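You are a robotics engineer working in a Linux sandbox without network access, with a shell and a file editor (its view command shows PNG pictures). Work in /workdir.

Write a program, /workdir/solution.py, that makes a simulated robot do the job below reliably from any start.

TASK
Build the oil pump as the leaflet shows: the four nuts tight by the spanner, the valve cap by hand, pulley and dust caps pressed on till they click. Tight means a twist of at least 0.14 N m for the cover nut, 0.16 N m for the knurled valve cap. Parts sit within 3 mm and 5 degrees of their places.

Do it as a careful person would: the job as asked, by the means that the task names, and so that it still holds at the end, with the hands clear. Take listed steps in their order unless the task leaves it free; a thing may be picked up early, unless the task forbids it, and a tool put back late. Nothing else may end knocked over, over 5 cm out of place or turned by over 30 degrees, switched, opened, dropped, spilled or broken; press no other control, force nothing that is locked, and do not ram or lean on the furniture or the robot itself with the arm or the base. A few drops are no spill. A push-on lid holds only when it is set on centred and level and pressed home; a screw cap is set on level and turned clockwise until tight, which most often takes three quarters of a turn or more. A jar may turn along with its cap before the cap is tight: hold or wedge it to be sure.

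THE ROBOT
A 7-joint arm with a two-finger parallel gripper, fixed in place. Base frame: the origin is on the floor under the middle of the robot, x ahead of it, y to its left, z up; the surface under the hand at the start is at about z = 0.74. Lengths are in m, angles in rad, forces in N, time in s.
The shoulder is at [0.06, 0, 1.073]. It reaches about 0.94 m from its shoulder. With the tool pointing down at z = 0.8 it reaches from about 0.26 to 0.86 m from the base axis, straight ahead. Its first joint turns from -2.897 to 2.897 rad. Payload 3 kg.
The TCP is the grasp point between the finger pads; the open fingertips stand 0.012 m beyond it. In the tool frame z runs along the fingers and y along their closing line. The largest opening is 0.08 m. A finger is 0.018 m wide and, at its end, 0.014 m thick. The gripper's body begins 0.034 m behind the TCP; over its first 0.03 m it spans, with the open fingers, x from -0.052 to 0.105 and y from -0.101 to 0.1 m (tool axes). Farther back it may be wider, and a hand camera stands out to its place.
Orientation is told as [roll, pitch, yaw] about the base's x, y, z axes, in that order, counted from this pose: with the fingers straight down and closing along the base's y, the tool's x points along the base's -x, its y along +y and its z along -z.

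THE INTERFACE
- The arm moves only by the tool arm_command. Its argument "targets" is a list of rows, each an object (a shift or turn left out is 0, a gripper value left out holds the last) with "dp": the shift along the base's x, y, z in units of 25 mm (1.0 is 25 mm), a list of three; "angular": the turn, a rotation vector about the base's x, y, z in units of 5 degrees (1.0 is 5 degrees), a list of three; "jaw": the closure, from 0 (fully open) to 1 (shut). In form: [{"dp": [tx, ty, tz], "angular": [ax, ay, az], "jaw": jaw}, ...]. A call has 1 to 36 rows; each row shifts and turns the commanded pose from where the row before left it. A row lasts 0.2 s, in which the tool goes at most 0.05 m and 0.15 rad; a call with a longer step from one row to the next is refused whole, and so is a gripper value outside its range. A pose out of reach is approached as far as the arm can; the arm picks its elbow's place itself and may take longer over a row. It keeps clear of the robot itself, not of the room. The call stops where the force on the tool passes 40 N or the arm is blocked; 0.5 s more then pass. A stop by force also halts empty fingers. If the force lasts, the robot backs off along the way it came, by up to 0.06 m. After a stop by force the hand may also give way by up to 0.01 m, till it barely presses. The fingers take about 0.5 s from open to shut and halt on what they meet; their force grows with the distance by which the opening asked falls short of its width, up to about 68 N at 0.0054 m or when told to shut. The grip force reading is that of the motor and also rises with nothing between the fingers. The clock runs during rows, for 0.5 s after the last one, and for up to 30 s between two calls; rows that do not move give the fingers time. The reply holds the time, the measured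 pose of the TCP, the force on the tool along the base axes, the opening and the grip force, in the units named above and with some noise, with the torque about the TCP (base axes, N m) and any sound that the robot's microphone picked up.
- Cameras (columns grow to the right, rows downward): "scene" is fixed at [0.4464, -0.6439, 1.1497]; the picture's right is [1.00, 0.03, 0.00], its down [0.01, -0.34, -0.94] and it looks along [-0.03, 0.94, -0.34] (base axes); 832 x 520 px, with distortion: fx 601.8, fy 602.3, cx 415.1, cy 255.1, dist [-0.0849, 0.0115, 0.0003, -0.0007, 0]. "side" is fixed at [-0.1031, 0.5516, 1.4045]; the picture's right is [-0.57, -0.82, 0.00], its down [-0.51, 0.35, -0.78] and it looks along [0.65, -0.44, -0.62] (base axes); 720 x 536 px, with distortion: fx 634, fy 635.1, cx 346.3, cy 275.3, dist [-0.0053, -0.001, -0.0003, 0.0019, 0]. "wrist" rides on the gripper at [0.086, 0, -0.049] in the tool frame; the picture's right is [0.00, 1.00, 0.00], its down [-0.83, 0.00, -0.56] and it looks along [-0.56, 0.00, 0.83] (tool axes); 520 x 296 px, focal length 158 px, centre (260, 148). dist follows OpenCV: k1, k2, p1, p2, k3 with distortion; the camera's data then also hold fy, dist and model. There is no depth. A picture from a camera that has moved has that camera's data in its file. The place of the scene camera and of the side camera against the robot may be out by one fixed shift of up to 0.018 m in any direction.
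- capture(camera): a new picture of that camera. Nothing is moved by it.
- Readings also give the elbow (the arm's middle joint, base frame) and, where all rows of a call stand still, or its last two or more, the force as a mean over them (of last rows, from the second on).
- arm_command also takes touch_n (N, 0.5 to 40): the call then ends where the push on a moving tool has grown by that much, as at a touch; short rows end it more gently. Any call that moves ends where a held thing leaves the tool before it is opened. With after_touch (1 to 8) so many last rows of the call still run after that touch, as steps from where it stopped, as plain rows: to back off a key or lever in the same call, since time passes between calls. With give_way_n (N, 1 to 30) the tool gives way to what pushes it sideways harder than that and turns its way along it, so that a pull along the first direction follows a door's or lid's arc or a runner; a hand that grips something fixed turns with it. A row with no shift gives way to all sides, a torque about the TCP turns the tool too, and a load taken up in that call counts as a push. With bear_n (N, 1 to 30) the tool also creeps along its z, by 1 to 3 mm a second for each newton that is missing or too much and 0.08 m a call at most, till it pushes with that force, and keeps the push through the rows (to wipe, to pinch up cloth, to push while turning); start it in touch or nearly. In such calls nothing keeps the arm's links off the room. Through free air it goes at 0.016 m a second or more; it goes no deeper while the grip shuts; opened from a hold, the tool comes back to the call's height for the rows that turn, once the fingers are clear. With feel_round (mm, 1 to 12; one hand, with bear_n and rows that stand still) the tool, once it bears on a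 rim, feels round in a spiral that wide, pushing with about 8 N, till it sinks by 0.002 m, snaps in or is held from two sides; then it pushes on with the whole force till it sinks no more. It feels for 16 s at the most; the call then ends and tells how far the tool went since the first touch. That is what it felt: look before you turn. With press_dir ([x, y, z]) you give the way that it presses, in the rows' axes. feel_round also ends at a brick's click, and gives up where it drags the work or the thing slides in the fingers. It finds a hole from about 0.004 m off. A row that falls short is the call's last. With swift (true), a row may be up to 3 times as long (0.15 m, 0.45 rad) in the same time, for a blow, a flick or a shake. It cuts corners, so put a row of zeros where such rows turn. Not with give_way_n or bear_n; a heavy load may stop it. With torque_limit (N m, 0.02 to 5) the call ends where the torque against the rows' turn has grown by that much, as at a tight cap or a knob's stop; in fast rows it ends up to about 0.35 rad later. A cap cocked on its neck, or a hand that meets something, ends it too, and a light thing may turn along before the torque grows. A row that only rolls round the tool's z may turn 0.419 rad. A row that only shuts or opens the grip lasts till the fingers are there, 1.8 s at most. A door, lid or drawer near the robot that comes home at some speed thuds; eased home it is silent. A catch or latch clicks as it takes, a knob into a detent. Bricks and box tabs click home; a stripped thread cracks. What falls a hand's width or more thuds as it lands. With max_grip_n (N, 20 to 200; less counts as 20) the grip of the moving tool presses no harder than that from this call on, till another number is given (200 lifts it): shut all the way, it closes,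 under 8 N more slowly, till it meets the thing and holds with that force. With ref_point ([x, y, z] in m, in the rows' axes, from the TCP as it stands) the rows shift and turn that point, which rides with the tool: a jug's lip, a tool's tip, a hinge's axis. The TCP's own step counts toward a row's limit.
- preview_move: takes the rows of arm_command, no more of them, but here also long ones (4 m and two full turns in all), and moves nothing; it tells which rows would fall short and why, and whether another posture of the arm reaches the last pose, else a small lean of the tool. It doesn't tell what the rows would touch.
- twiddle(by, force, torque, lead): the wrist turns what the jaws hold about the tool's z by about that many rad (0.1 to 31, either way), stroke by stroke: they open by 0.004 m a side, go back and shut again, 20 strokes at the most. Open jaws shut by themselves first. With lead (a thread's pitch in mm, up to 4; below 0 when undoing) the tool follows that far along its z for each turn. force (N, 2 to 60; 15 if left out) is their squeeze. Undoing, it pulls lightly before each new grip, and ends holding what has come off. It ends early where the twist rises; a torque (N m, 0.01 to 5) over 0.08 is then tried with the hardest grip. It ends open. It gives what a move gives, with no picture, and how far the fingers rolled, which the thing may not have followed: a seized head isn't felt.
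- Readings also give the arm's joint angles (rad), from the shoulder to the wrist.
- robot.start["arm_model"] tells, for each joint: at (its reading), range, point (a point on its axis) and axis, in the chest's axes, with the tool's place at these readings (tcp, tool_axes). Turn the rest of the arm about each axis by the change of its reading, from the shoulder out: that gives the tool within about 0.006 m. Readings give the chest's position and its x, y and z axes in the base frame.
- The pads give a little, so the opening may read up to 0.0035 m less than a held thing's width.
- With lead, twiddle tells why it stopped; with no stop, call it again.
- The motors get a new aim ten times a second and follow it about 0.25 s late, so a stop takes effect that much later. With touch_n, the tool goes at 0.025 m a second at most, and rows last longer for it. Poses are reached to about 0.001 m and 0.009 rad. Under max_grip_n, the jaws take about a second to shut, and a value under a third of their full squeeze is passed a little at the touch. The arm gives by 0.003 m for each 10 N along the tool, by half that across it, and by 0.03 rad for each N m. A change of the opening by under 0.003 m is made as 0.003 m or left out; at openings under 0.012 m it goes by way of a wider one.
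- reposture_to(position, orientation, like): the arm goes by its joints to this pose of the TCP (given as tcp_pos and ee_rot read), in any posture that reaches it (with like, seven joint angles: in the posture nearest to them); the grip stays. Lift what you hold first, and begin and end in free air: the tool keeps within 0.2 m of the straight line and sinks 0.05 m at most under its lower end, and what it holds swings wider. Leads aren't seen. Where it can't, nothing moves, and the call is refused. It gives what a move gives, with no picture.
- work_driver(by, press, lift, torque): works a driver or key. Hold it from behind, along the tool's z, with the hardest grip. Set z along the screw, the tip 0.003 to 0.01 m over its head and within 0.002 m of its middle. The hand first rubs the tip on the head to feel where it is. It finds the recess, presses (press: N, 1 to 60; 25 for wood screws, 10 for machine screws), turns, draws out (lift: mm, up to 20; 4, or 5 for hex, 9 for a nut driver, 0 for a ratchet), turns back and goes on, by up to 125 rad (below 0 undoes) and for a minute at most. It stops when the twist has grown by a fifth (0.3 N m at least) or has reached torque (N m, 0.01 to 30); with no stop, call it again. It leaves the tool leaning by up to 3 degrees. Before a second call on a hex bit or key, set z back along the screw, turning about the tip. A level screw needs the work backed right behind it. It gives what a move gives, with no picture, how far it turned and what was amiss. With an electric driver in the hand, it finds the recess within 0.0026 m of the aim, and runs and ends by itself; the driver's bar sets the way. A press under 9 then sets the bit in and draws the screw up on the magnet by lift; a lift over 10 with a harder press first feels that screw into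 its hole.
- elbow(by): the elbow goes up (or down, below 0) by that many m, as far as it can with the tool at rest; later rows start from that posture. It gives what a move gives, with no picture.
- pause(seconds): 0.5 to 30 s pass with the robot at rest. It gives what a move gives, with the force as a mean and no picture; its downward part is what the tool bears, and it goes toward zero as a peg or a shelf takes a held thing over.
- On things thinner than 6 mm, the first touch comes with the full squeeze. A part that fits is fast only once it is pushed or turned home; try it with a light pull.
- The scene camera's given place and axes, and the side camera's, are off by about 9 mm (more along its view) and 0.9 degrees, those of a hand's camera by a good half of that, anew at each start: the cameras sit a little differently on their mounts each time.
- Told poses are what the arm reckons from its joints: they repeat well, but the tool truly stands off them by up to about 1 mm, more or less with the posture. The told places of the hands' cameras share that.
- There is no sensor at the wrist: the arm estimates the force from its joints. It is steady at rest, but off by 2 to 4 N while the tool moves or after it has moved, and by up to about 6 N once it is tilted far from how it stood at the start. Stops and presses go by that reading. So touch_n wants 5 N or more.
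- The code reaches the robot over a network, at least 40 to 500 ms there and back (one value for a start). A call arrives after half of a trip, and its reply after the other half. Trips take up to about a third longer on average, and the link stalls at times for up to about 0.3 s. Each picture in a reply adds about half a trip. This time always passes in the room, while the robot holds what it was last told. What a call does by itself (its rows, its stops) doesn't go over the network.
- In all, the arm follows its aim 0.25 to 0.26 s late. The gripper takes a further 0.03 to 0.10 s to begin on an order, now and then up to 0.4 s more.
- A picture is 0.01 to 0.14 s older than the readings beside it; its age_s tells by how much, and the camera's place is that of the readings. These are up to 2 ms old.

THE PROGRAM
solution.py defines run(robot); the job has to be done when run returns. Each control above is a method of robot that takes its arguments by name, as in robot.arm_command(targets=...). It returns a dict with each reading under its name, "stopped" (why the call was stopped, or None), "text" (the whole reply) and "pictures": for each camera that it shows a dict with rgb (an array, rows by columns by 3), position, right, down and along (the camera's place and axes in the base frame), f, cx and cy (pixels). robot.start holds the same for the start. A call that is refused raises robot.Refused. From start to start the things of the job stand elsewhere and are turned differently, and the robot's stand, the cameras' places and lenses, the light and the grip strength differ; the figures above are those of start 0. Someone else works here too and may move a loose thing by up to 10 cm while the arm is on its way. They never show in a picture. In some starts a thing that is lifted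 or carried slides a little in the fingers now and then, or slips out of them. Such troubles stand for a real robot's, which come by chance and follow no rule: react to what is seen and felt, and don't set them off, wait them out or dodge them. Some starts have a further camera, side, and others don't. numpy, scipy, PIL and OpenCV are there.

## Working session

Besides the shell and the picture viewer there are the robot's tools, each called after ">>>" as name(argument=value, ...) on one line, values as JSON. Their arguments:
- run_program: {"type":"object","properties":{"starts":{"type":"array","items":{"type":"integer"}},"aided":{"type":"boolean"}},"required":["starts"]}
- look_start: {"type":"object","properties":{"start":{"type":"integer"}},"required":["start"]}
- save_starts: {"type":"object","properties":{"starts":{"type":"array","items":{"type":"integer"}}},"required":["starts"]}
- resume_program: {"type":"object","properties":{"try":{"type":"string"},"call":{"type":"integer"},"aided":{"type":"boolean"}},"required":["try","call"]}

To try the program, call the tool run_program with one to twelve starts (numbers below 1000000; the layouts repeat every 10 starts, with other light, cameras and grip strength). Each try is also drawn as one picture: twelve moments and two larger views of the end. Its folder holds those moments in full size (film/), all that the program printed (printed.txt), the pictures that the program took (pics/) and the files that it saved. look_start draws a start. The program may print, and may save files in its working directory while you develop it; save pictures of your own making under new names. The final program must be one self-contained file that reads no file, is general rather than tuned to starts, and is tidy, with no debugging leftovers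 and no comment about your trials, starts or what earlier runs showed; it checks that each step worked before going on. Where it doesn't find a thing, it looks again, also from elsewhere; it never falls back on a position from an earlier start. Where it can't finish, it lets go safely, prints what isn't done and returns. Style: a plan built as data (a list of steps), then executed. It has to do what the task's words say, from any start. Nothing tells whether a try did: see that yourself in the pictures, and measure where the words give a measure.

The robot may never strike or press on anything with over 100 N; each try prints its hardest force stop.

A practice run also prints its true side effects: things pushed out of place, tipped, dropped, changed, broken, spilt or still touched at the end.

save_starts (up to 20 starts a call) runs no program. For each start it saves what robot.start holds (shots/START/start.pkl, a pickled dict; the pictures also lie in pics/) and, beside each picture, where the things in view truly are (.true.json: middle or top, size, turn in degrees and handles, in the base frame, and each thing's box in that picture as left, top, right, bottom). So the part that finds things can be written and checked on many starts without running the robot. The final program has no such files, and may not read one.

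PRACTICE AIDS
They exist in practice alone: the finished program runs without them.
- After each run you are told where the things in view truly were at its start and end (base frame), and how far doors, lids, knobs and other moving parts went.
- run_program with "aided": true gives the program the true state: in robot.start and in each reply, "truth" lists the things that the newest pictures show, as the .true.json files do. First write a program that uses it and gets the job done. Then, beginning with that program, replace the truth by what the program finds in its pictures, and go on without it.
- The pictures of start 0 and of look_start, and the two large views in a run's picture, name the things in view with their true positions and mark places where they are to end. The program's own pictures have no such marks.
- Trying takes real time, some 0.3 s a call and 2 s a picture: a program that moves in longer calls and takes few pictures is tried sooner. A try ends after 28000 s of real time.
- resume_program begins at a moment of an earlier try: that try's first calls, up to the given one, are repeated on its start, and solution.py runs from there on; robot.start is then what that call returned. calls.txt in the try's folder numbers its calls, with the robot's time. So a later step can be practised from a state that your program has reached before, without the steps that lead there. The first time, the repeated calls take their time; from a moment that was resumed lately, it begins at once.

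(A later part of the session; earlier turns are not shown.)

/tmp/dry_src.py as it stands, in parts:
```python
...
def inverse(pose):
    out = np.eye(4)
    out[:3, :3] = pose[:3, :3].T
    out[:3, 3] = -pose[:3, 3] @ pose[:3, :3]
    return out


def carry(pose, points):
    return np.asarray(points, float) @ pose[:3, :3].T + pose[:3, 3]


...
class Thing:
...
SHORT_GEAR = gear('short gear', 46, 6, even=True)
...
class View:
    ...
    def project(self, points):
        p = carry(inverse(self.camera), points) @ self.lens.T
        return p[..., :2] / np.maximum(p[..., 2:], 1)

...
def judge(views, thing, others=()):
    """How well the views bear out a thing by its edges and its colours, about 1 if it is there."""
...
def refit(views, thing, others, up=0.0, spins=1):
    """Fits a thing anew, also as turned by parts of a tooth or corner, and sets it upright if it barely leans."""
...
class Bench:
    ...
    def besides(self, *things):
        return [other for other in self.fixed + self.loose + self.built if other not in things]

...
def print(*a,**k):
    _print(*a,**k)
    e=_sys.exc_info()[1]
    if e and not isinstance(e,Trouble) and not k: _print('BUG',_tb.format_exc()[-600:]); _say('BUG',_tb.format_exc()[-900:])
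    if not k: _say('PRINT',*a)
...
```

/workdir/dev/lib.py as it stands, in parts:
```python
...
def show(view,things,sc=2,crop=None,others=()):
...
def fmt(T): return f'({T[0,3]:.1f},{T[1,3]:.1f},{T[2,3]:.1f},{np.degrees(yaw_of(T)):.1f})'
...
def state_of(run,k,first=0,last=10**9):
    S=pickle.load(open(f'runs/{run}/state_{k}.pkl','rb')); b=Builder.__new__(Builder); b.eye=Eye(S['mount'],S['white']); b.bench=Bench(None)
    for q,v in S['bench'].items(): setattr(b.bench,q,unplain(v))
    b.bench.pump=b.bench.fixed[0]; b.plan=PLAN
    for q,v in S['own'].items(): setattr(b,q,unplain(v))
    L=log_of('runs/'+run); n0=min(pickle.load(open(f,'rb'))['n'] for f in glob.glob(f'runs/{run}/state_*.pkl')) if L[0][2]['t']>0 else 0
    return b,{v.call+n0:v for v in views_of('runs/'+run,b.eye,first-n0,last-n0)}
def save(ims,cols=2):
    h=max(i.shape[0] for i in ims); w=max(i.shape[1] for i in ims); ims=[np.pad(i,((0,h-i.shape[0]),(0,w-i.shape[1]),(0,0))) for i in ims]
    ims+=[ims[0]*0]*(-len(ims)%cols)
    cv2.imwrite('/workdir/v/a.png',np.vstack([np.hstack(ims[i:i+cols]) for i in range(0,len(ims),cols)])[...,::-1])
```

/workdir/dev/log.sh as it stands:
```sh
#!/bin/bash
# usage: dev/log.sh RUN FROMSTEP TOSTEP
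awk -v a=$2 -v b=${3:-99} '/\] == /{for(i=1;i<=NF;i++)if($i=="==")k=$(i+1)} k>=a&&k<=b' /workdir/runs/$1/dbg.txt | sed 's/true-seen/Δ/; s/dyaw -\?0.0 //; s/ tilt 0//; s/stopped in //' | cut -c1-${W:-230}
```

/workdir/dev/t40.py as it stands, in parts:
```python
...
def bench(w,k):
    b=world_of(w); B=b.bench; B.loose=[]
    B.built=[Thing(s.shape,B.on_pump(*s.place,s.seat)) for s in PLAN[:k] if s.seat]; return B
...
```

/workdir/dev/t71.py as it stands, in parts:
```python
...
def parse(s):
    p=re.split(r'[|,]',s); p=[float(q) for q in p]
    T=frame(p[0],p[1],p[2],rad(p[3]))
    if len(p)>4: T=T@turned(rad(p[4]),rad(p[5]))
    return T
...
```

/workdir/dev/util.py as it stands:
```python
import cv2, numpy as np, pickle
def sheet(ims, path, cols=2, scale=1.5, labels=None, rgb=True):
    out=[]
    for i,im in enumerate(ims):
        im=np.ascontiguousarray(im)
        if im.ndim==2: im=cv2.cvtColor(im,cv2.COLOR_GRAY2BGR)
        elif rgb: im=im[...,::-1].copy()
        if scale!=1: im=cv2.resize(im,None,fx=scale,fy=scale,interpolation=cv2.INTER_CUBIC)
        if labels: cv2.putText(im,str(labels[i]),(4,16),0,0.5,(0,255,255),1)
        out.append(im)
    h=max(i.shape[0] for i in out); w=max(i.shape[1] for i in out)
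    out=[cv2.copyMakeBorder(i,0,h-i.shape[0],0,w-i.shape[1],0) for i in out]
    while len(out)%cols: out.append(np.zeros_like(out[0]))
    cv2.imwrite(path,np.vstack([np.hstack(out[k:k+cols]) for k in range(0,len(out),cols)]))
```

View /workdir/v/a.png

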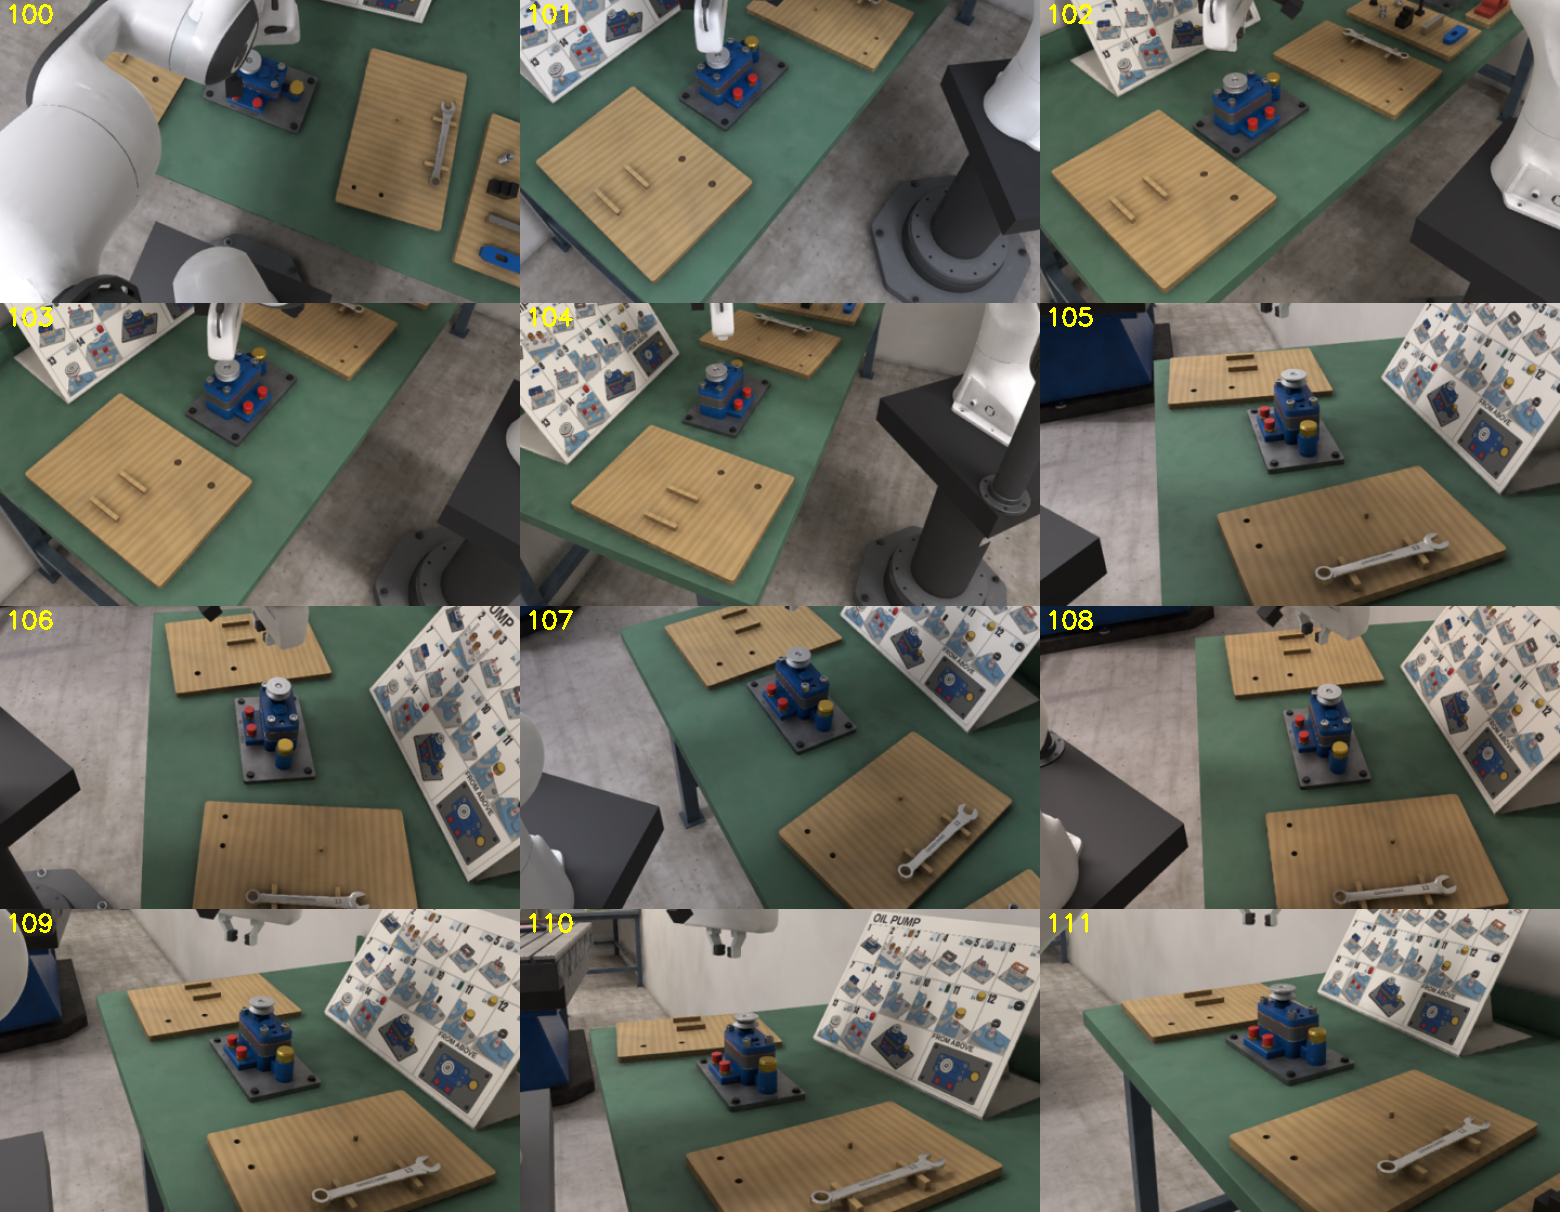

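```bash
cd /workdir && W=175 dev/log.sh 057_start105 7 9
```

```text
[234 t421] == 7 set in the long gear (-15, 0) cpu 47 real 465
[244 t434] visit long gear 1 (22.4,70.6,0.0|8.2) 1.15 
[244 t434] grasp (22.4,70.6,72.0|158.2) -> (-15.0,0.0,99.0|165.0)
[251 t446] took (22.3,70.7,0.0|8.2) 1.10  hand (22.8,70.7,88.2|158.2) hold (0.3,0.0,-72.0|-150.0) w12.2
[257 t457]    stop: row 4: touch   z134.7 [-1.8, 1.6, 1.3] w8.6
[259 t476]    stop: row 3: touch   z133.7 [-2.0, 1.2, 1.3] w8.6
[260 t493] lowered False (-16.5,-1.2,61.5|15.2) [-1.8   0.61  6.71]
[260 t493] PRINT set in the long gear: the long gear does not go in
[262 t499]    stop: row 4: touch   z88.5 [-2.0, -0.9, 0.9] w8.8
[264 t501] put down (-54.2,114.8,0.0|14.6) hand (-53.0,112.7,113.6|164.6|-0.2,-0.2)
[278 t520] visit long gear 3 (-19.4,118.5,39.5|-163.7|27.0,100.9) 0.13 
[278 t520] PRINT the long gear has left its place
[296 t572] candidates long gear [('(-42.8,117.2,0.0|-1.7)', np.float64(1.13))]
[302 t597] visit long gear 3 (-42.8,116.9,0.0|58.2) 1.16 
[302 t597] searched (-19.4,118.5,39.5|-163.7|27.0,100.9) missing [] last ('long gear', '(-42.8,116.9,0.0|58.2)', np.float64(1.16)) cpu 113
[304 t615] visit long gear 1 (-42.9,116.8,0.0|58.5) 1.10 
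[304 t615] grasp (-42.9,116.8,72.0|163.5) -> (-15.0,0.0,99.0|165.0)
[312 t628] took (-43.0,117.0,0.0|58.3) 1.18  hand (-42.4,116.8,87.2|163.2) hold (0.1,0.0,-71.9|-105.0) w10.7
[315 t637] lowered True (-14.3,0.0,28.0|60.2) [-0.4  0.4  0.1]
[321 t645] seated True (-15.0,0.0,27.0|60.8) 1.15 
[321 t645] == 8 set in the short gear (15, 0) cpu 113 real 712
[331 t659] visit short gear 1 (39.9,-154.2,0.0|40.0) 1.06 
[331 t659] grasp (39.9,-154.2,47.0|160.0) -> (15.0,0.0,74.0|164.2)
[340 t673] took (39.9,-154.1,0.0|40.0) 1.11  hand (40.8,-153.9,63.1|160.1) hold (0.2,0.0,-47.2|-120.0) w0.0
[340 t673] PRINT set in the short gear: the part has slipped out of the fingers
[341 t674]    stop: row 1: the held thing left the tool   z64.4 [-1.7, 0.9, -0.4] w0.0
[359 t697] candidates short gear [('(38.8,-154.6,0.0|9.3)', np.float64(0.84)), ('(-28.5,-74.4,103.8|23.1)', np.float64(0.2))]
[365 t716] visit short gear 3 (38.8,-154.3,0.0|69.1) 1.04 
[365 t716] searched (40.5,-154.0,15.9|40.1) missing [] last ('short gear', '(38.8,-154.3,0.0|69.1)', np.float64(1.04)) cpu 130
[375 t736] visit short gear 1 (38.9,-154.4,0.0|69.2) 1.06 
[375 t736] grasp (38.9,-154.4,47.0|159.2) -> (15.0,0.0,74.0|164.2)
[385 t751] took (39.0,-154.4,0.0|69.2) 1.02  hand (39.0,-154.6,63.2|159.4|-0.2,-0.2) hold (-0.4,0.0,-46.5|-90.0) w11.0
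[386 t753]    stop: row 7: the held thing left the tool   z123.2 [-2.5, -0.9, 0.0] w0.0
[386 t753] PRINT set in the short gear: the part has slipped out of the fingers
[405 t777] candidates short gear [('(43.8,-146.6,4.2|106.1|8.7,50.9)', np.float64(0.6)), ('(13.2,-133.1,32.8|11.6|9.4,97.5)', np.float64(0.48)), ('(59.0,-125.1,20.0|-171.5|-1.
[411 t796] visit short gear 3 (44.1,-145.3,2.2|110.4|7.3,54.6) 0.39 
[417 t817] visit short gear 3 (10.7,-135.3,23.2|11.4|0.0,90.0) 0.35 
[423 t840] visit short gear 3 (11.9,-130.3,21.5|20.3|21.4,89.5) 0.44 
[429 t864] visit short gear 3 (-27.9,-48.2,127.6|-73.6|26.8,90.5) 0.28 
[429 t864] searched (25.5,-65.2,76.7|72.1) missing [('short gear', [])] last ('nut', '(137.9,-127.1,0.0|14.9)', np.float64(1.14)) cpu 199
[485 t944] candidates short gear [('(44.3,-146.0,4.3|106.7|7.7,49.9)', np.float64(0.6)), ('(13.0,-133.2,32.9|13.7|11.0,95.7)', np.float64(0.39)), ('(69.3,-119.5,16.7|-165.7|0.
[491 t979] visit short gear 3 (44.5,-145.3,2.1|125.7|21.4,50.7) 0.37 
[497 t1003] visit short gear 3 (11.1,-135.3,23.0|28.1|23.3,86.9) 0.29 
[503 t1026] visit short gear 3 (71.1,-119.6,17.0|-156.1|23.3,86.9) 0.40 
[509 t1049] visit short gear 3 (13.5,-131.2,25.3|5.5|0.0,90.0) 0.38 
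[515 t1073] visit short gear 3 (-18.0,-81.5,120.2|-172.2|11.1,55.3) 0.11 
[515 t1073] searched () missing [] last ('short gear', '(71.1,-119.6,17.0|-156.1|23.3,86.9)', np.float64(0.4)) cpu 304
[531 t1105] visit short gear 3 (71.8,-122.3,16.9|-179.8|0.0,90.0) 0.28 
[531 t1105] PRINT the short gear has left its place
[549 t1148] candidates short gear [('(43.9,-146.1,4.1|106.6|8.2,49.4)', np.float64(0.65)), ('(65.3,-123.0,16.0|-168.5|4.4,74.1)', np.float64(0.3)), ('(13.2,-133.7,32.3|15.8|14
[555 t1169] visit short gear 3 (44.1,-145.6,1.6|101.0|-1.1,54.8) 0.34 
[561 t1193] visit short gear 3 (62.0,-118.4,4.9|-149.9|10.7,58.9) 0.41 
[567 t1217] visit short gear 3 (11.0,-135.1,23.7|13.8|-0.0,90.0) 0.34 
[567 t1217] searched (71.8,-122.3,16.9|-179.8|0.0,90.0) missing [('short gear', [])] last ('nut', '(137.9,-127.1,0.0|14.9)', np.float64(1.14)) cpu 387
[623 t1303] candidates short gear [('(43.7,-146.1,4.3|106.4|8.3,49.8)', np.float64(0.6)), ('(65.1,-122.9,16.4|-167.9|4.8,74.3)', np.float64(0.31)), ('(13.0,-133.6,32.4|14.1|11
[629 t1339] visit short gear 3 (44.9,-145.3,2.3|103.7|0.4,55.0) 0.33 
[635 t1363] visit short gear 3 (68.0,-118.3,17.0|-150.6|23.3,86.9) 0.44 
[641 t1386] visit short gear 3 (11.2,-136.2,23.6|28.7|23.3,86.9) 0.34 
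[647 t1410] visit short gear 3 (-30.6,-99.8,116.8|87.2|-3.0,60.0) 0.09 
[647 t1410] searched () missing [] last ('short gear', '(68.0,-118.3,17.0|-150.6|23.3,86.9)', np.float64(0.44)) cpu 476
[653 t1428] visit short gear 3 (69.7,-118.1,16.9|-167.8|0.0,90.0) 0.39 
[653 t1428] grasp None
[656 t1452] took (69.4,-118.3,15.6|-168.7|0.5,87.8) 0.30  hand (20.2,-129.0,66.6|-167.8|0.2,40.0) hold (-0.4,0.0,-46.5|-90.0) w17.9
[656 t1452] PRINT set in the short gear: the short gear is not where it was
[671 t1475] visit short gear 3 (70.8,-118.3,16.9|-170.4|-0.0,90.0) 0.30 
[671 t1475] PRINT the short gear has left its place
[689 t1517] candidates short gear [('(43.6,-145.9,3.5|106.3|7.6,48.6)', np.float64(0.62)), ('(64.9,-123.5,15.1|-170.9|3.3,72.7)', np.float64(0.3)), ('(13.4,-133.9,31.4|12.1|7.
[695 t1538] visit short gear 3 (59.5,-116.6,3.9|-131.0|20.0,59.6) 0.39 
[701 t1563] visit short gear 3 (68.4,-118.4,17.0|-152.0|23.3,86.9) 0.43 
[707 t1588] visit short gear 3 (11.4,-135.7,22.7|28.9|23.3,86.9) 0.36 
[707 t1588] searched (70.8,-118.3,16.9|-170.4|-0.0,90.0) missing [('short gear', [])] last ('nut', '(137.9,-127.1,0.0|14.9)', np.float64(1.14)) cpu 582
[763 t1676] candidates short gear [('(44.0,-145.8,4.0|106.7|7.9,49.3)', np.float64(0.67)), ('(13.1,-133.2,32.3|13.5|10.5,96.9)', np.float64(0.5)), ('(64.6,-116.3,10.3|-161.7|-
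[769 t1713] visit short gear 3 (59.0,-117.0,2.1|-127.7|23.0,57.2) 0.36 
[775 t1737] visit short gear 3 (10.6,-134.8,17.0|26.0|23.3,86.9) 0.34 
[781 t1761] visit short gear 3 (67.8,-118.8,17.0|-153.1|23.3,86.9) 0.37 
[787 t1784] visit short gear 3 (10.5,-137.5,17.0|22.0|23.3,86.9) 0.35 
[787 t1784] searched () missing [] last ('short gear', '(67.8,-118.8,17.0|-153.1|23.3,86.9)', np.float64(0.37)) cpu 679
[793 t1807] visit short gear 3 (66.8,-117.6,11.6|-148.7|22.1,78.2) 0.61 
[793 t1807] grasp None
[800 t1837] took (66.9,-117.6,11.4|-148.7|22.1,78.2) 0.47  hand (21.2,-130.7,23.4|15.7|-0.1,-21.5) hold (-0.4,0.0,-46.5|-90.0) w17.9
[800 t1837] PRINT set in the short gear: the fingers did not close well on the short gear
[815 t1858] visit short gear 3 (22.0,-115.3,16.9|-25.3|-0.0,90.0) 0.07 
[815 t1858] PRINT the short gear has left its place
[833 t1900] candidates short gear [('(47.5,-147.1,3.4|36.7|1.3,48.7)', np.float64(0.58)), ('(68.5,-154.8,12.1|112.0|6.2,70.1)', np.float64(0.28))]
[839 t1920] visit short gear 3 (46.9,-150.0,4.3|53.5|12.9,54.8) 0.47 
[845 t1938] visit short gear 3 (47.6,-148.7,4.5|46.3|6.2,52.4) 0.51 
[845 t1938] searched (22.0,-115.3,16.9|-25.3|-0.0,90.0) missing [('short gear', [])] last ('nut', '(137.9,-127.1,0.0|14.9)', np.float64(1.14)) cpu 751
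[901 t2022] candidates short gear [('(80.4,-158.8,30.8|133.7|1.8,95.5)', np.float64(0.46)), ('(50.4,-123.4,25.2|-54.2|-2.4,78.2)', np.float64(0.27))]
[907 t2056] visit short gear 3 (47.5,-148.3,3.8|49.2|10.1,49.5) 0.64 
[913 t2077] visit short gear 3 (48.9,-153.4,8.2|52.1|7.2,56.7) 0.32 
[913 t2077] searched () missing [] last ('short gear', '(47.5,-148.3,3.8|49.2|10.1,49.5)', np.float64(0.64)) cpu 806
[919 t2098] visit short gear 3 (47.1,-148.7,3.6|47.3|8.4,51.6) 0.58 
[919 t2098] grasp None
[927 t2126] took (47.4,-148.5,4.5|47.3|8.4,51.6) 0.65  hand (74.8,-127.4,54.1|-142.0|-0.1,-12.1) hold (27.4,-0.0,-40.6|-170.8|6.4,39.5) w10.9
[931 t2135] put down (41.4,-126.7,0.0|45.0) hand (37.9,-130.0,69.5|-144.1|0.2,39.9)
[933 t2140] visit short gear 1 (42.2,-127.0,0.0|52.0) 1.07 
[933 t2140] grasp (42.2,-127.0,47.0|157.0) -> (15.0,0.0,74.0|179.2)
[940 t2151] took (42.2,-127.1,0.0|52.1) 0.99  hand (42.8,-127.5,62.6|157.1) hold (-0.2,0.0,-47.0|-105.0) w11.0
[944 t2161] lowered True (14.8,-0.3,27.3|74.2) [-1.6  0.7 -0.6]
[950 t2170] seated True (15.0,0.0,27.0|104.1) 1.07 
[950 t2170] == 9 lay on the gasket (0, 0) cpu 822 real 2261
[960 t2186] visit gasket 1 (-287.2,-50.6,26.0|176.7) 1.00 
[960 t2186] grasp (-287.2,-50.6,37.0|176.7) -> (0.0,0.0,75.5|180.0)
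[967 t2198] took (-287.1,-50.6,26.0|176.7) 0.90  hand (-287.3,-50.8,50.6|176.6) hold (0.0,0.0,-9.0|0.0) w57.3
[969 t2202] hold seen [0.0, -0.1, 0.2] [0.1, -0.1, 0.2] 0.81  w57.3 
[971 t2209] lowered True (-0.1,0.0,64.0|179.9) [-3.1 -0.4  1.7]
[977 t2217] seated True (0.0,0.0,60.0|180.0) 0.94 
```

```bash
cd /workdir && W=175 dev/log.sh 057_start110 7 9; W=175 dev/log.sh 057_start104 24 25; cat src/f_grips.py
```

```text
[273 t343] == 7 set in the long gear (-15, 0) cpu 52 real 438
[283 t351] visit long gear 1 (40.5,-80.5,0.0|29.2) 1.31 
[283 t351] grasp (40.5,-80.5,72.0|149.2) -> (-15.0,0.0,99.0|150.0)
[290 t360] took (40.5,-80.7,0.0|29.2) 1.15  hand (40.9,-81.1,88.3|149.2) hold (0.0,0.0,-72.5|-120.0) w10.6
[294 t368] lowered True (-14.5,0.2,27.6|30.1) [ 1.  -0.6 -2.5]
[300 t374] seated True (-15.0,0.0,27.0|60.0) 1.21 
[300 t374] == 8 set in the short gear (15, 0) cpu 52 real 462
[310 t383] visit short gear 1 (18.0,-159.9,0.0|12.5) 0.83 
[310 t383] grasp (18.0,-159.9,48.6|-122.5|-0.0,-12.0) -> (15.0,0.0,75.6|180.0|0.0,-12.0)
[317 t393] took (18.1,-160.0,0.0|12.4) 0.95  hand (18.7,-160.1,64.3|-122.6|0.1,-12.2) hold (-9.6,0.0,-47.8|135.0|8.5,-8.5) w10.9
[321 t402]    stop: row 16: touch   z79.7 [0.6, -0.8, -0.4] w10.6
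[322 t420] lowered False (14.1,-0.2,30.8|-45.0|0.3,-0.1) [-1.33  0.02  6.25]
[324 t422]    stop: row 2: touch   z79.6 [-0.6, -1.9, -0.4] w10.6
[326 t424]    stop: row 2: touch   z79.9 [0.1, -2.0, 0.3] w10.6
[328 t426]    stop: row 3: touch   z80.2 [-0.5, -1.1, -0.5] w10.6
[330 t429]    stop: row 3: touch   z80.0 [1.7, -1.7, 0.0] w10.6
[332 t431]    stop: row 3: touch   z80.3 [-0.3, -1.0, 1.2] w10.6
[334 t434]    stop: row 3: touch   z80.2 [2.2, -0.6, -1.5] w10.6
[334 t434] PRINT set in the short gear: the short gear does not go in
[336 t440]    stop: row 7: touch   z52.5 [-0.6, -0.8, 0.8] w10.6
[338 t442] put down (17.9,110.8,0.0|-59.5) hand (18.4,110.7,71.8|165.5|0.5,-11.9)
[348 t452] visit short gear 1 (18.9,111.3,0.0|-58.8) 0.96 
[348 t452] grasp (18.9,111.3,47.0|-133.8) -> (15.0,0.0,74.0|180.0)
[356 t463] took (18.9,111.2,0.0|-58.9) 1.05  hand (18.9,111.0,63.8|-133.9) hold (-0.3,0.0,-47.2|75.0) w10.9
[360 t472] lowered True (15.2,0.4,28.2|-105.3|0.0,0.3) [ 0.5 -0.2 -0.9]
[366 t479] seated True (15.0,0.0,27.0|-105.4) 1.15 
[366 t479] == 9 lay on the gasket (0, 0) cpu 53 real 590
[376 t488] visit gasket 1 (-291.5,-32.5,26.0|174.4) 0.97 
[376 t488] grasp (-291.5,-32.5,37.0|174.4) -> (0.0,0.0,75.5|180.0)
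[383 t497] took (-291.4,-32.7,26.0|174.3) 0.89  hand (-290.9,-32.8,51.1|174.4|-0.0,0.2) hold (0.2,0.0,-8.8|0.0) w57.3
[385 t501] hold seen [0.4, -0.0, -0.2] [0.1, -0.1, 0.1] 0.76  w57.3 
[390 t510] lowered True (-0.0,0.3,64.4|179.9) [ 0.3 -0.9 -1.2]
[396 t516] seated True (0.0,0.0,60.0|180.0) 0.88 
[1212 t1727] == 24 set in the shaft seal (-15, 0) cpu 56 real 2151
[1222 t1736] visit seal 1 (71.2,63.0,0.0|-0.0) 0.87 
[1222 t1736] grasp (71.2,63.0,18.5|-90.0|-0.0,-22.0) -> (-15.0,0.0,98.5|165.0|0.0,-22.0)
[1227 t1746] took (71.7,62.0,0.0|-0.0) 0.78  hand (71.5,61.9,20.2|-89.7|-0.1,-22.1) hold (0.0,0.0,-15.3|-135.0) w27.8
[1227 t1746] PRINT set in the shaft seal: the fingers met something on their way to the seal
[1238 t1760] visit seal 1 (71.2,62.9,0.0|-0.0) 0.81 
[1238 t1760] grasp None
[1246 t1777] took (72.1,62.1,0.0|-0.0) 0.67  hand (72.4,68.3,30.7|-89.6|-0.2,-20.1) hold (0.0,0.0,-16.5|90.0|20.0,-0.0) w20.7
[1250 t1788] put down (137.8,111.1,0.0|-179.8) hand (138.1,105.3,32.5|90.4|-0.1,-19.7)
[1252 t1790] visit seal 1 (138.4,110.7,0.0|-179.8) 1.06 
[1252 t1790] grasp (138.4,110.7,16.0|135.2) -> (-15.0,0.0,96.0|165.0)
[1259 t1798] took (138.3,110.8,0.0|-179.8) 1.01  hand (138.5,109.9,32.2|135.4) hold (0.2,0.0,-16.3|45.0) w21.1
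[1263 t1807] lowered True (-14.3,0.2,79.6|-149.8|0.1,0.3) [0.2 0.1 1.3]
[1269 t1813] seated True (-15.0,0.0,80.0|-149.8) 1.14 
[1269 t1813] == 25 press the seal home (-15, 0) cpu 60 real 2201
# ---------------------------------------------------------------- how things are held

ANY_TURN, ACROSS = range(0, 360, 15), range(0, 360, 180)


@dataclass(frozen=True)
class Grip:
    lows: tuple                 # how far over the thing's foot the fingertips may end
    top: float                  # where its sides end
    width: float
    force: float = 60.0
    turns: range = ANY_TURN     # the turns of the hand against the thing that give a sound hold, in degrees
    spare: float = 6.0          # how much wider the fingers open
    shifts: tuple = (0,)        # how far from its middle it may be held

    @property
    def opening(self):
        return self.width + self.spare

    def sound(self):
        """Grasps fit for building, each with a toll. A grasp is the hand's pose in the thing's frame."""
        return [(1.25 * k + abs(shift) / 12,
                 frame(shift, 0, low + 12 * np.cos(tilt) + 9 * abs(np.sin(tilt))) @ turned(y=tilt))
                for tilt in rad([0, 12, -12, 22, -22, 30, -30]) for k, low in enumerate(self.lows)
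                for shift in self.shifts]

    def rough(self):
        """Grasps that will do for a short way: near the top, slanted, with the pads' edges."""
        return [((x / 4.5) ** 2 + max(self.top / 2, 6) / depth + abs(shift) / 12,
                 frame(shift, 0, max(self.top - depth / 2, min(depth, self.top) / 2 + 0.6)) @ turned(y=tilt)
                 @ frame(x, 0, 12 - min(depth, self.top) / 2))
                for tilt in rad(np.arange(-80, 81, 10)) for depth in (5, 8, 14) for x in (0, -3.5, 3.5, -6.5, 6.5)
                for shift in self.shifts]


PLATE = dict(turns=ACROSS, spare=10, shifts=(0, -15, 15))
GRIPS = {
    BUSH: Grip((10, 12.5), 18, 18), DOWEL: Grip((27, 29.5), 42, 8),
    LONG_GEAR: Grip((60, 62.5), 78, 12, 200), SHORT_GEAR: Grip((35, 37.5), 46, 12, 200),
    CHAMBER: Grip((4, 6.5), 20, 58, 200, **PLATE), GASKET: Grip((-1, 0.6), 2, 58, 20, **PLATE),
    COVER: Grip((2, 4.5), 12, 58, 200, **PLATE), NUT: Grip((2.4, 4.9), 11, 13, 40, range(30, 390, 60), 7),
    PISTON: Grip((9,), 16, 12, 40), SPRING: Grip((15, 17.5), 23, 12, 20), VALVE_CAP: Grip((3, 5.5), 17, 26.8, 200),
    SEAL: Grip((4,), 10, 22, 30), PULLEY: Grip((2.5, 5), 16, 44, 200, spare=8), DUST_CAP: Grip((2.5, 5), 14.5, 18, 30),
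    SPANNER: Grip((-2, 0.6), 6, 13.6, 200, range(1), 10)}


def stance(shape, grasp):
    """How a thing so held can be stood on a level top: upright, or leaning too little to fall over."""
    points, axis = hand_points(GRIPS[shape].opening), np.cross(grasp[:3, 2], [0, 0, 1]) / np.sin(tilt_of(grasp) + 1e-9)
    for lean in [0] if shape.flat else span(0, 0.6 * np.arctan(2 * shape.solids[0][4] / shape.height), 0.07):
        pose = shape.resting(turned(*lean * axis))
        lack = max(0.35 - carry(pose @ grasp, points)[:, 2].min(), 0)
        if tilt_of(pose @ grasp) < rad(65) and lack <= 5 * shape.flat:
            return frame(z=lack) @ pose
    return None


def next_holds(shape, pose):
    """Poses of the hand that have to be open to it if a thing left so is to be taken again."""
    if tilt_of(pose) > 1:
        end = frame(*carry(pose, [0, 0, shape.height])[:2], BENCH + 9, np.arctan2(*pose[1::-1, 2]) + np.pi)
        return [end @ turned(y=rad(-25)) @ frame(9, 0, 10)]
    return [pose @ frame(z=GRIPS[shape].lows[-1] + 13, yaw=rad(a)) for a in GRIPS[shape].turns if shape.flat]


def rough_grasp(bench, thing):
    """The best grasp by which a thing in a corner or on its side can be stood up, which may swap its ends."""
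    shape, grip, options = thing.shape, GRIPS[thing.shape], []
    points, ends = hand_points(grip.opening), [thing.pose]
    if shape.even and tilt_of(thing.pose) > 0.9:
        ends.append(thing.pose @ frame(z=shape.height) @ turned(y=np.pi))
    for toll, grasp in grip.rough():
        stood = stance(shape, grasp)
        if stood is None or shape.gap(carry(grasp, points)).min() < 1:
            continue
        toll += 8 * tilt_of(stood) + max(tilt_of(stood @ grasp) - rad(50), 0) / rad(4)
        for pose in ends:
            turns = ACROSS if shape.flat else np.arange(0, 360, 7.5)
            if tilt_of(pose) > 0.5 and not shape.flat:
                turns = np.degrees(np.arctan2(pose[2, 1], pose[2, 0])) + np.array([0, 180, 15, -15, 165, 195])
            options += [(toll + min(abs(wrap(a - np.array(grip.turns), 360)).min() / 20, 2) ** 2,
                         pose, frame(yaw=rad(a)) @ grasp) for a in turns]
    hands, tolls = [pose @ grasp for _, pose, grasp in options], [toll for toll, _, _ in options]
    total, best = bench.easiest(hands, tolls, points, thing)
    if total > 24:
        return None
    _, thing.pose, grasp = options[best]
    return grasp


def any_grasp(bench, thing, topple):
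    """The best grasp, with its opening, that just gets hold of a thing and lets the hand pitch on by an angle."""
    shape, options, skin = thing.shape, {}, carry(thing.pose, thing.shape.skin)
    spots = [(0, 0, z) for z in {2.5, shape.height - 2.5, min(shape.height / 2, 23)}]
    turns = [frame(yaw=yaw) for yaw in rad(np.arange(0, 360, 10))]
    if shape.flat:
        spots = [(k * shape.radius, 0, shape.height / 2 + z) for k in (0, -0.3, 0.3, -0.6, 0.6) for z in (0, 4, -4)]
        x, y, z = thing.pose[:3, 1]
        turns = [frame(yaw=np.arctan2(-x, y)) @ turned(x=k * np.arcsin(z)) @ frame(yaw=yaw)
                 for k in (0, 0.25, 0.5, 0.75, 1) for yaw in (0, np.pi)]
    pads = [(x, depth) for x in (0, -3.5, 3.5, -6.5, 6.5) for depth in (2.5, 5)]
    tilts = span(rad(-55), rad(55) - topple, rad(10))
    for spot, turn, tilt, (x, depth) in product(carry(thing.pose, spots), turns, tilts, pads):
        hand = frame(*spot) @ turn @ turned(y=tilt) @ frame(x, 0, 12 - depth)
        points = carry(inverse(hand), skin)
        _, across, heights = points[(abs(points[:, 0]) < 10) & (points[:, 2] > (-40 if shape.flat else -13))].T
        pinched = across[(heights > -10.5) & (heights < 6)]
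        if len(pinched) and np.ptp(across) < min(np.ptp(pinched) + 6, 1.25 * np.ptp(pinched), 72):
            slant = np.arcsin(min(abs(hand[:3, 1] @ thing.pose[:3, 2]), 1))
            toll = ((x / 4.5) ** 2 + 3 / depth + 4 * np.sin(2 * slant) ** 2 + np.ptp(across) / 20
                    + np.linalg.norm(spot - thing.middle) / max(shape.radius / 3, 5))
            hand = hand @ frame(0, (across.min() + across.max()) / 2)
            options.setdefault(2 * np.ceil(np.ptp(across) / 2) + (8 if shape.flat else 4), []).append((hand, toll))
    choices = [(*bench.easiest(*zip(*group), hand_points(opening), thing), opening)
               for opening, group in options.items()]
    total, best, opening = min(choices, default=(np.inf, 0, 0))
    return (inverse(thing.pose) @ options[opening][best][0], opening) if total < 22 else None


def drag_way(bench, thing):
    """An opening, a pose that puts a fingertip on top of a thing, and a level shift that draws it toward the open."""
    others, skin = bench.besides(thing), carry(thing.pose, thing.shape.skin) + [0, 0, 1]
    spots = thinned(thing.paint()[0][1], 4) if thing.shape.flat else [np.r_[thing.middle[:2], thing.top - 1]]
    tips = [(frame(*spot, yaw) @ turned(y=tilt) @ frame(np.sign(tilt) * (x - 9), 0, 12), x / 2)
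            for spot, yaw, tilt, x in product(spots, rad(ANY_TURN), rad(np.arange(-50, 51, 10)), (0, 4))]
    shifts, touching = [30 * frame(yaw=yaw)[:3, 0] for yaw in rad(ANY_TURN)], min(gaps(skin, others).min(), 0) - 1
    ranks = [5 * min(gaps(skin + span(0, 1, 0.1)[:, None, None] * shift, others).min() - touching, 0)
             + gaps(thing.middle + shift + [[0, 0, 12]], others, 60)[0] for shift in shifts]
    for shift in np.take(shifts, np.argsort(ranks)[::-1], 0):
        for opening, sides in ((2, (0, -11, 11)), (80, (-43, 43, -51, 51))):
            hands, tolls = zip(*[(tip @ frame(0, side), toll) for tip, toll in tips for side in sides])
            points = hand_points(opening)
            effort = bench.effort(hands, points, thing) + tolls
            for k in np.argsort(effort)[:min(np.isfinite(effort).sum(), 60)]:
                way = [frame(*part * shift) @ hands[k] for part in span(0, 1, 0.2)]
                if bench.effort(way, points, thing).max() < np.inf:
                    return opening, hands[k], shift
    raise Trouble(f'there is no room to take the {thing.shape.name}')


def sound_grasp(bench, thing, step, goal):
    """The grasp that suits both ends of a step best and the thing's pose at the far end, or None."""
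    grip, least, best = GRIPS[thing.shape], 14.0, None
    points = hand_points(grip.opening)
    for toll, grasp in grip.sound() if tilt_of(thing.pose) < 0.1 else ():
        if toll + 2 * (tilt_of(grasp) / rad(24)) ** 2 + 1.2 > least:
            continue
        picks = bench.effort([thing.pose @ frame(yaw=rad(a)) @ grasp for a in grip.turns], points, thing)
        places = bench.effort([goal @ frame(yaw=rad(b)) @ grasp for b in ANY_TURN], points, thing)
        places = np.max([np.roll(places, k) for k in range(step.twist // 15 + 1)], axis=0)
        for a, pick in zip(grip.turns, picks):
            for b, place in zip(ANY_TURN, places):
                if (b - a) % step.period == 0 and pick < 6.5 and toll + pick + place < least:
                    least, best = toll + pick + place, (frame(yaw=rad(a)) @ grasp, goal @ frame(yaw=rad(b - a)))
    return best


@dataclass(frozen=True)
class Step:
    name: str
    action: callable
    shape: Shape = None
    place: tuple = (0, 0)
    seat: float = 0.0           # the height of the part's foot when it is home,
    entry: float = 0.0          # where it first meets the pump,
    release: float = 0.0        # and where the fingers let it go
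    period: int = 15            # the turn in degrees after which it fits again
    twist: int = 0              # how far it is turned before the fingers first open
```

```bash
cd /workdir && cat > dev/t77.py <<'E'
from lib import *
b,V=state_of('057_start105',8,400,425)
P=b.bench.pump.pose; ks=sorted(V); print(ks)
from t71 import parse
views=[V[k] for k in (407,409,411)]
ims=[]
g=next(t for t in b.bench.loose if t.shape is SHORT_GEAR); others=b.bench.besides(g)
for s in ('43.8,-146.6,4.2|106.1|8.7,50.9','44.1,-145.3,2.2|110.4|7.3,54.6'):
    t=Thing(SHORT_GEAR,P@parse(s),askew=True)
    if s.startswith('43.8'): refit(views,t,others,spins=4)
    print(judge(views,t,others),[round(judge([v],t,others),2) for v in views],fmt(inverse(P)@t.pose))
    ims+=[show(v,[t],6,420,others) for v in views]
ims+=[cv2.getRectSubPix(cv2.resize(v.picture,None,fx=6,fy=6,interpolation=cv2.INTER_CUBIC),(420,420),tuple(((v.project(carry(t.pose,[0,0,32]))+.5)*6).tolist())) for v in views]
save(ims,3)
E
python3 dev/t77.py
```

```text
[401, 403, 405, 407, 409, 411, 413, 415, 417, 419, 421, 423, 425]
0.6450517839065771 [np.float64(0.57), np.float64(0.59), np.float64(0.72)] (44.1,-145.5,3.5,136.5)
0.38796024474693963 [np.float64(0.3), np.float64(0.54), np.float64(0.35)] (44.1,-145.3,2.2,110.4)
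```

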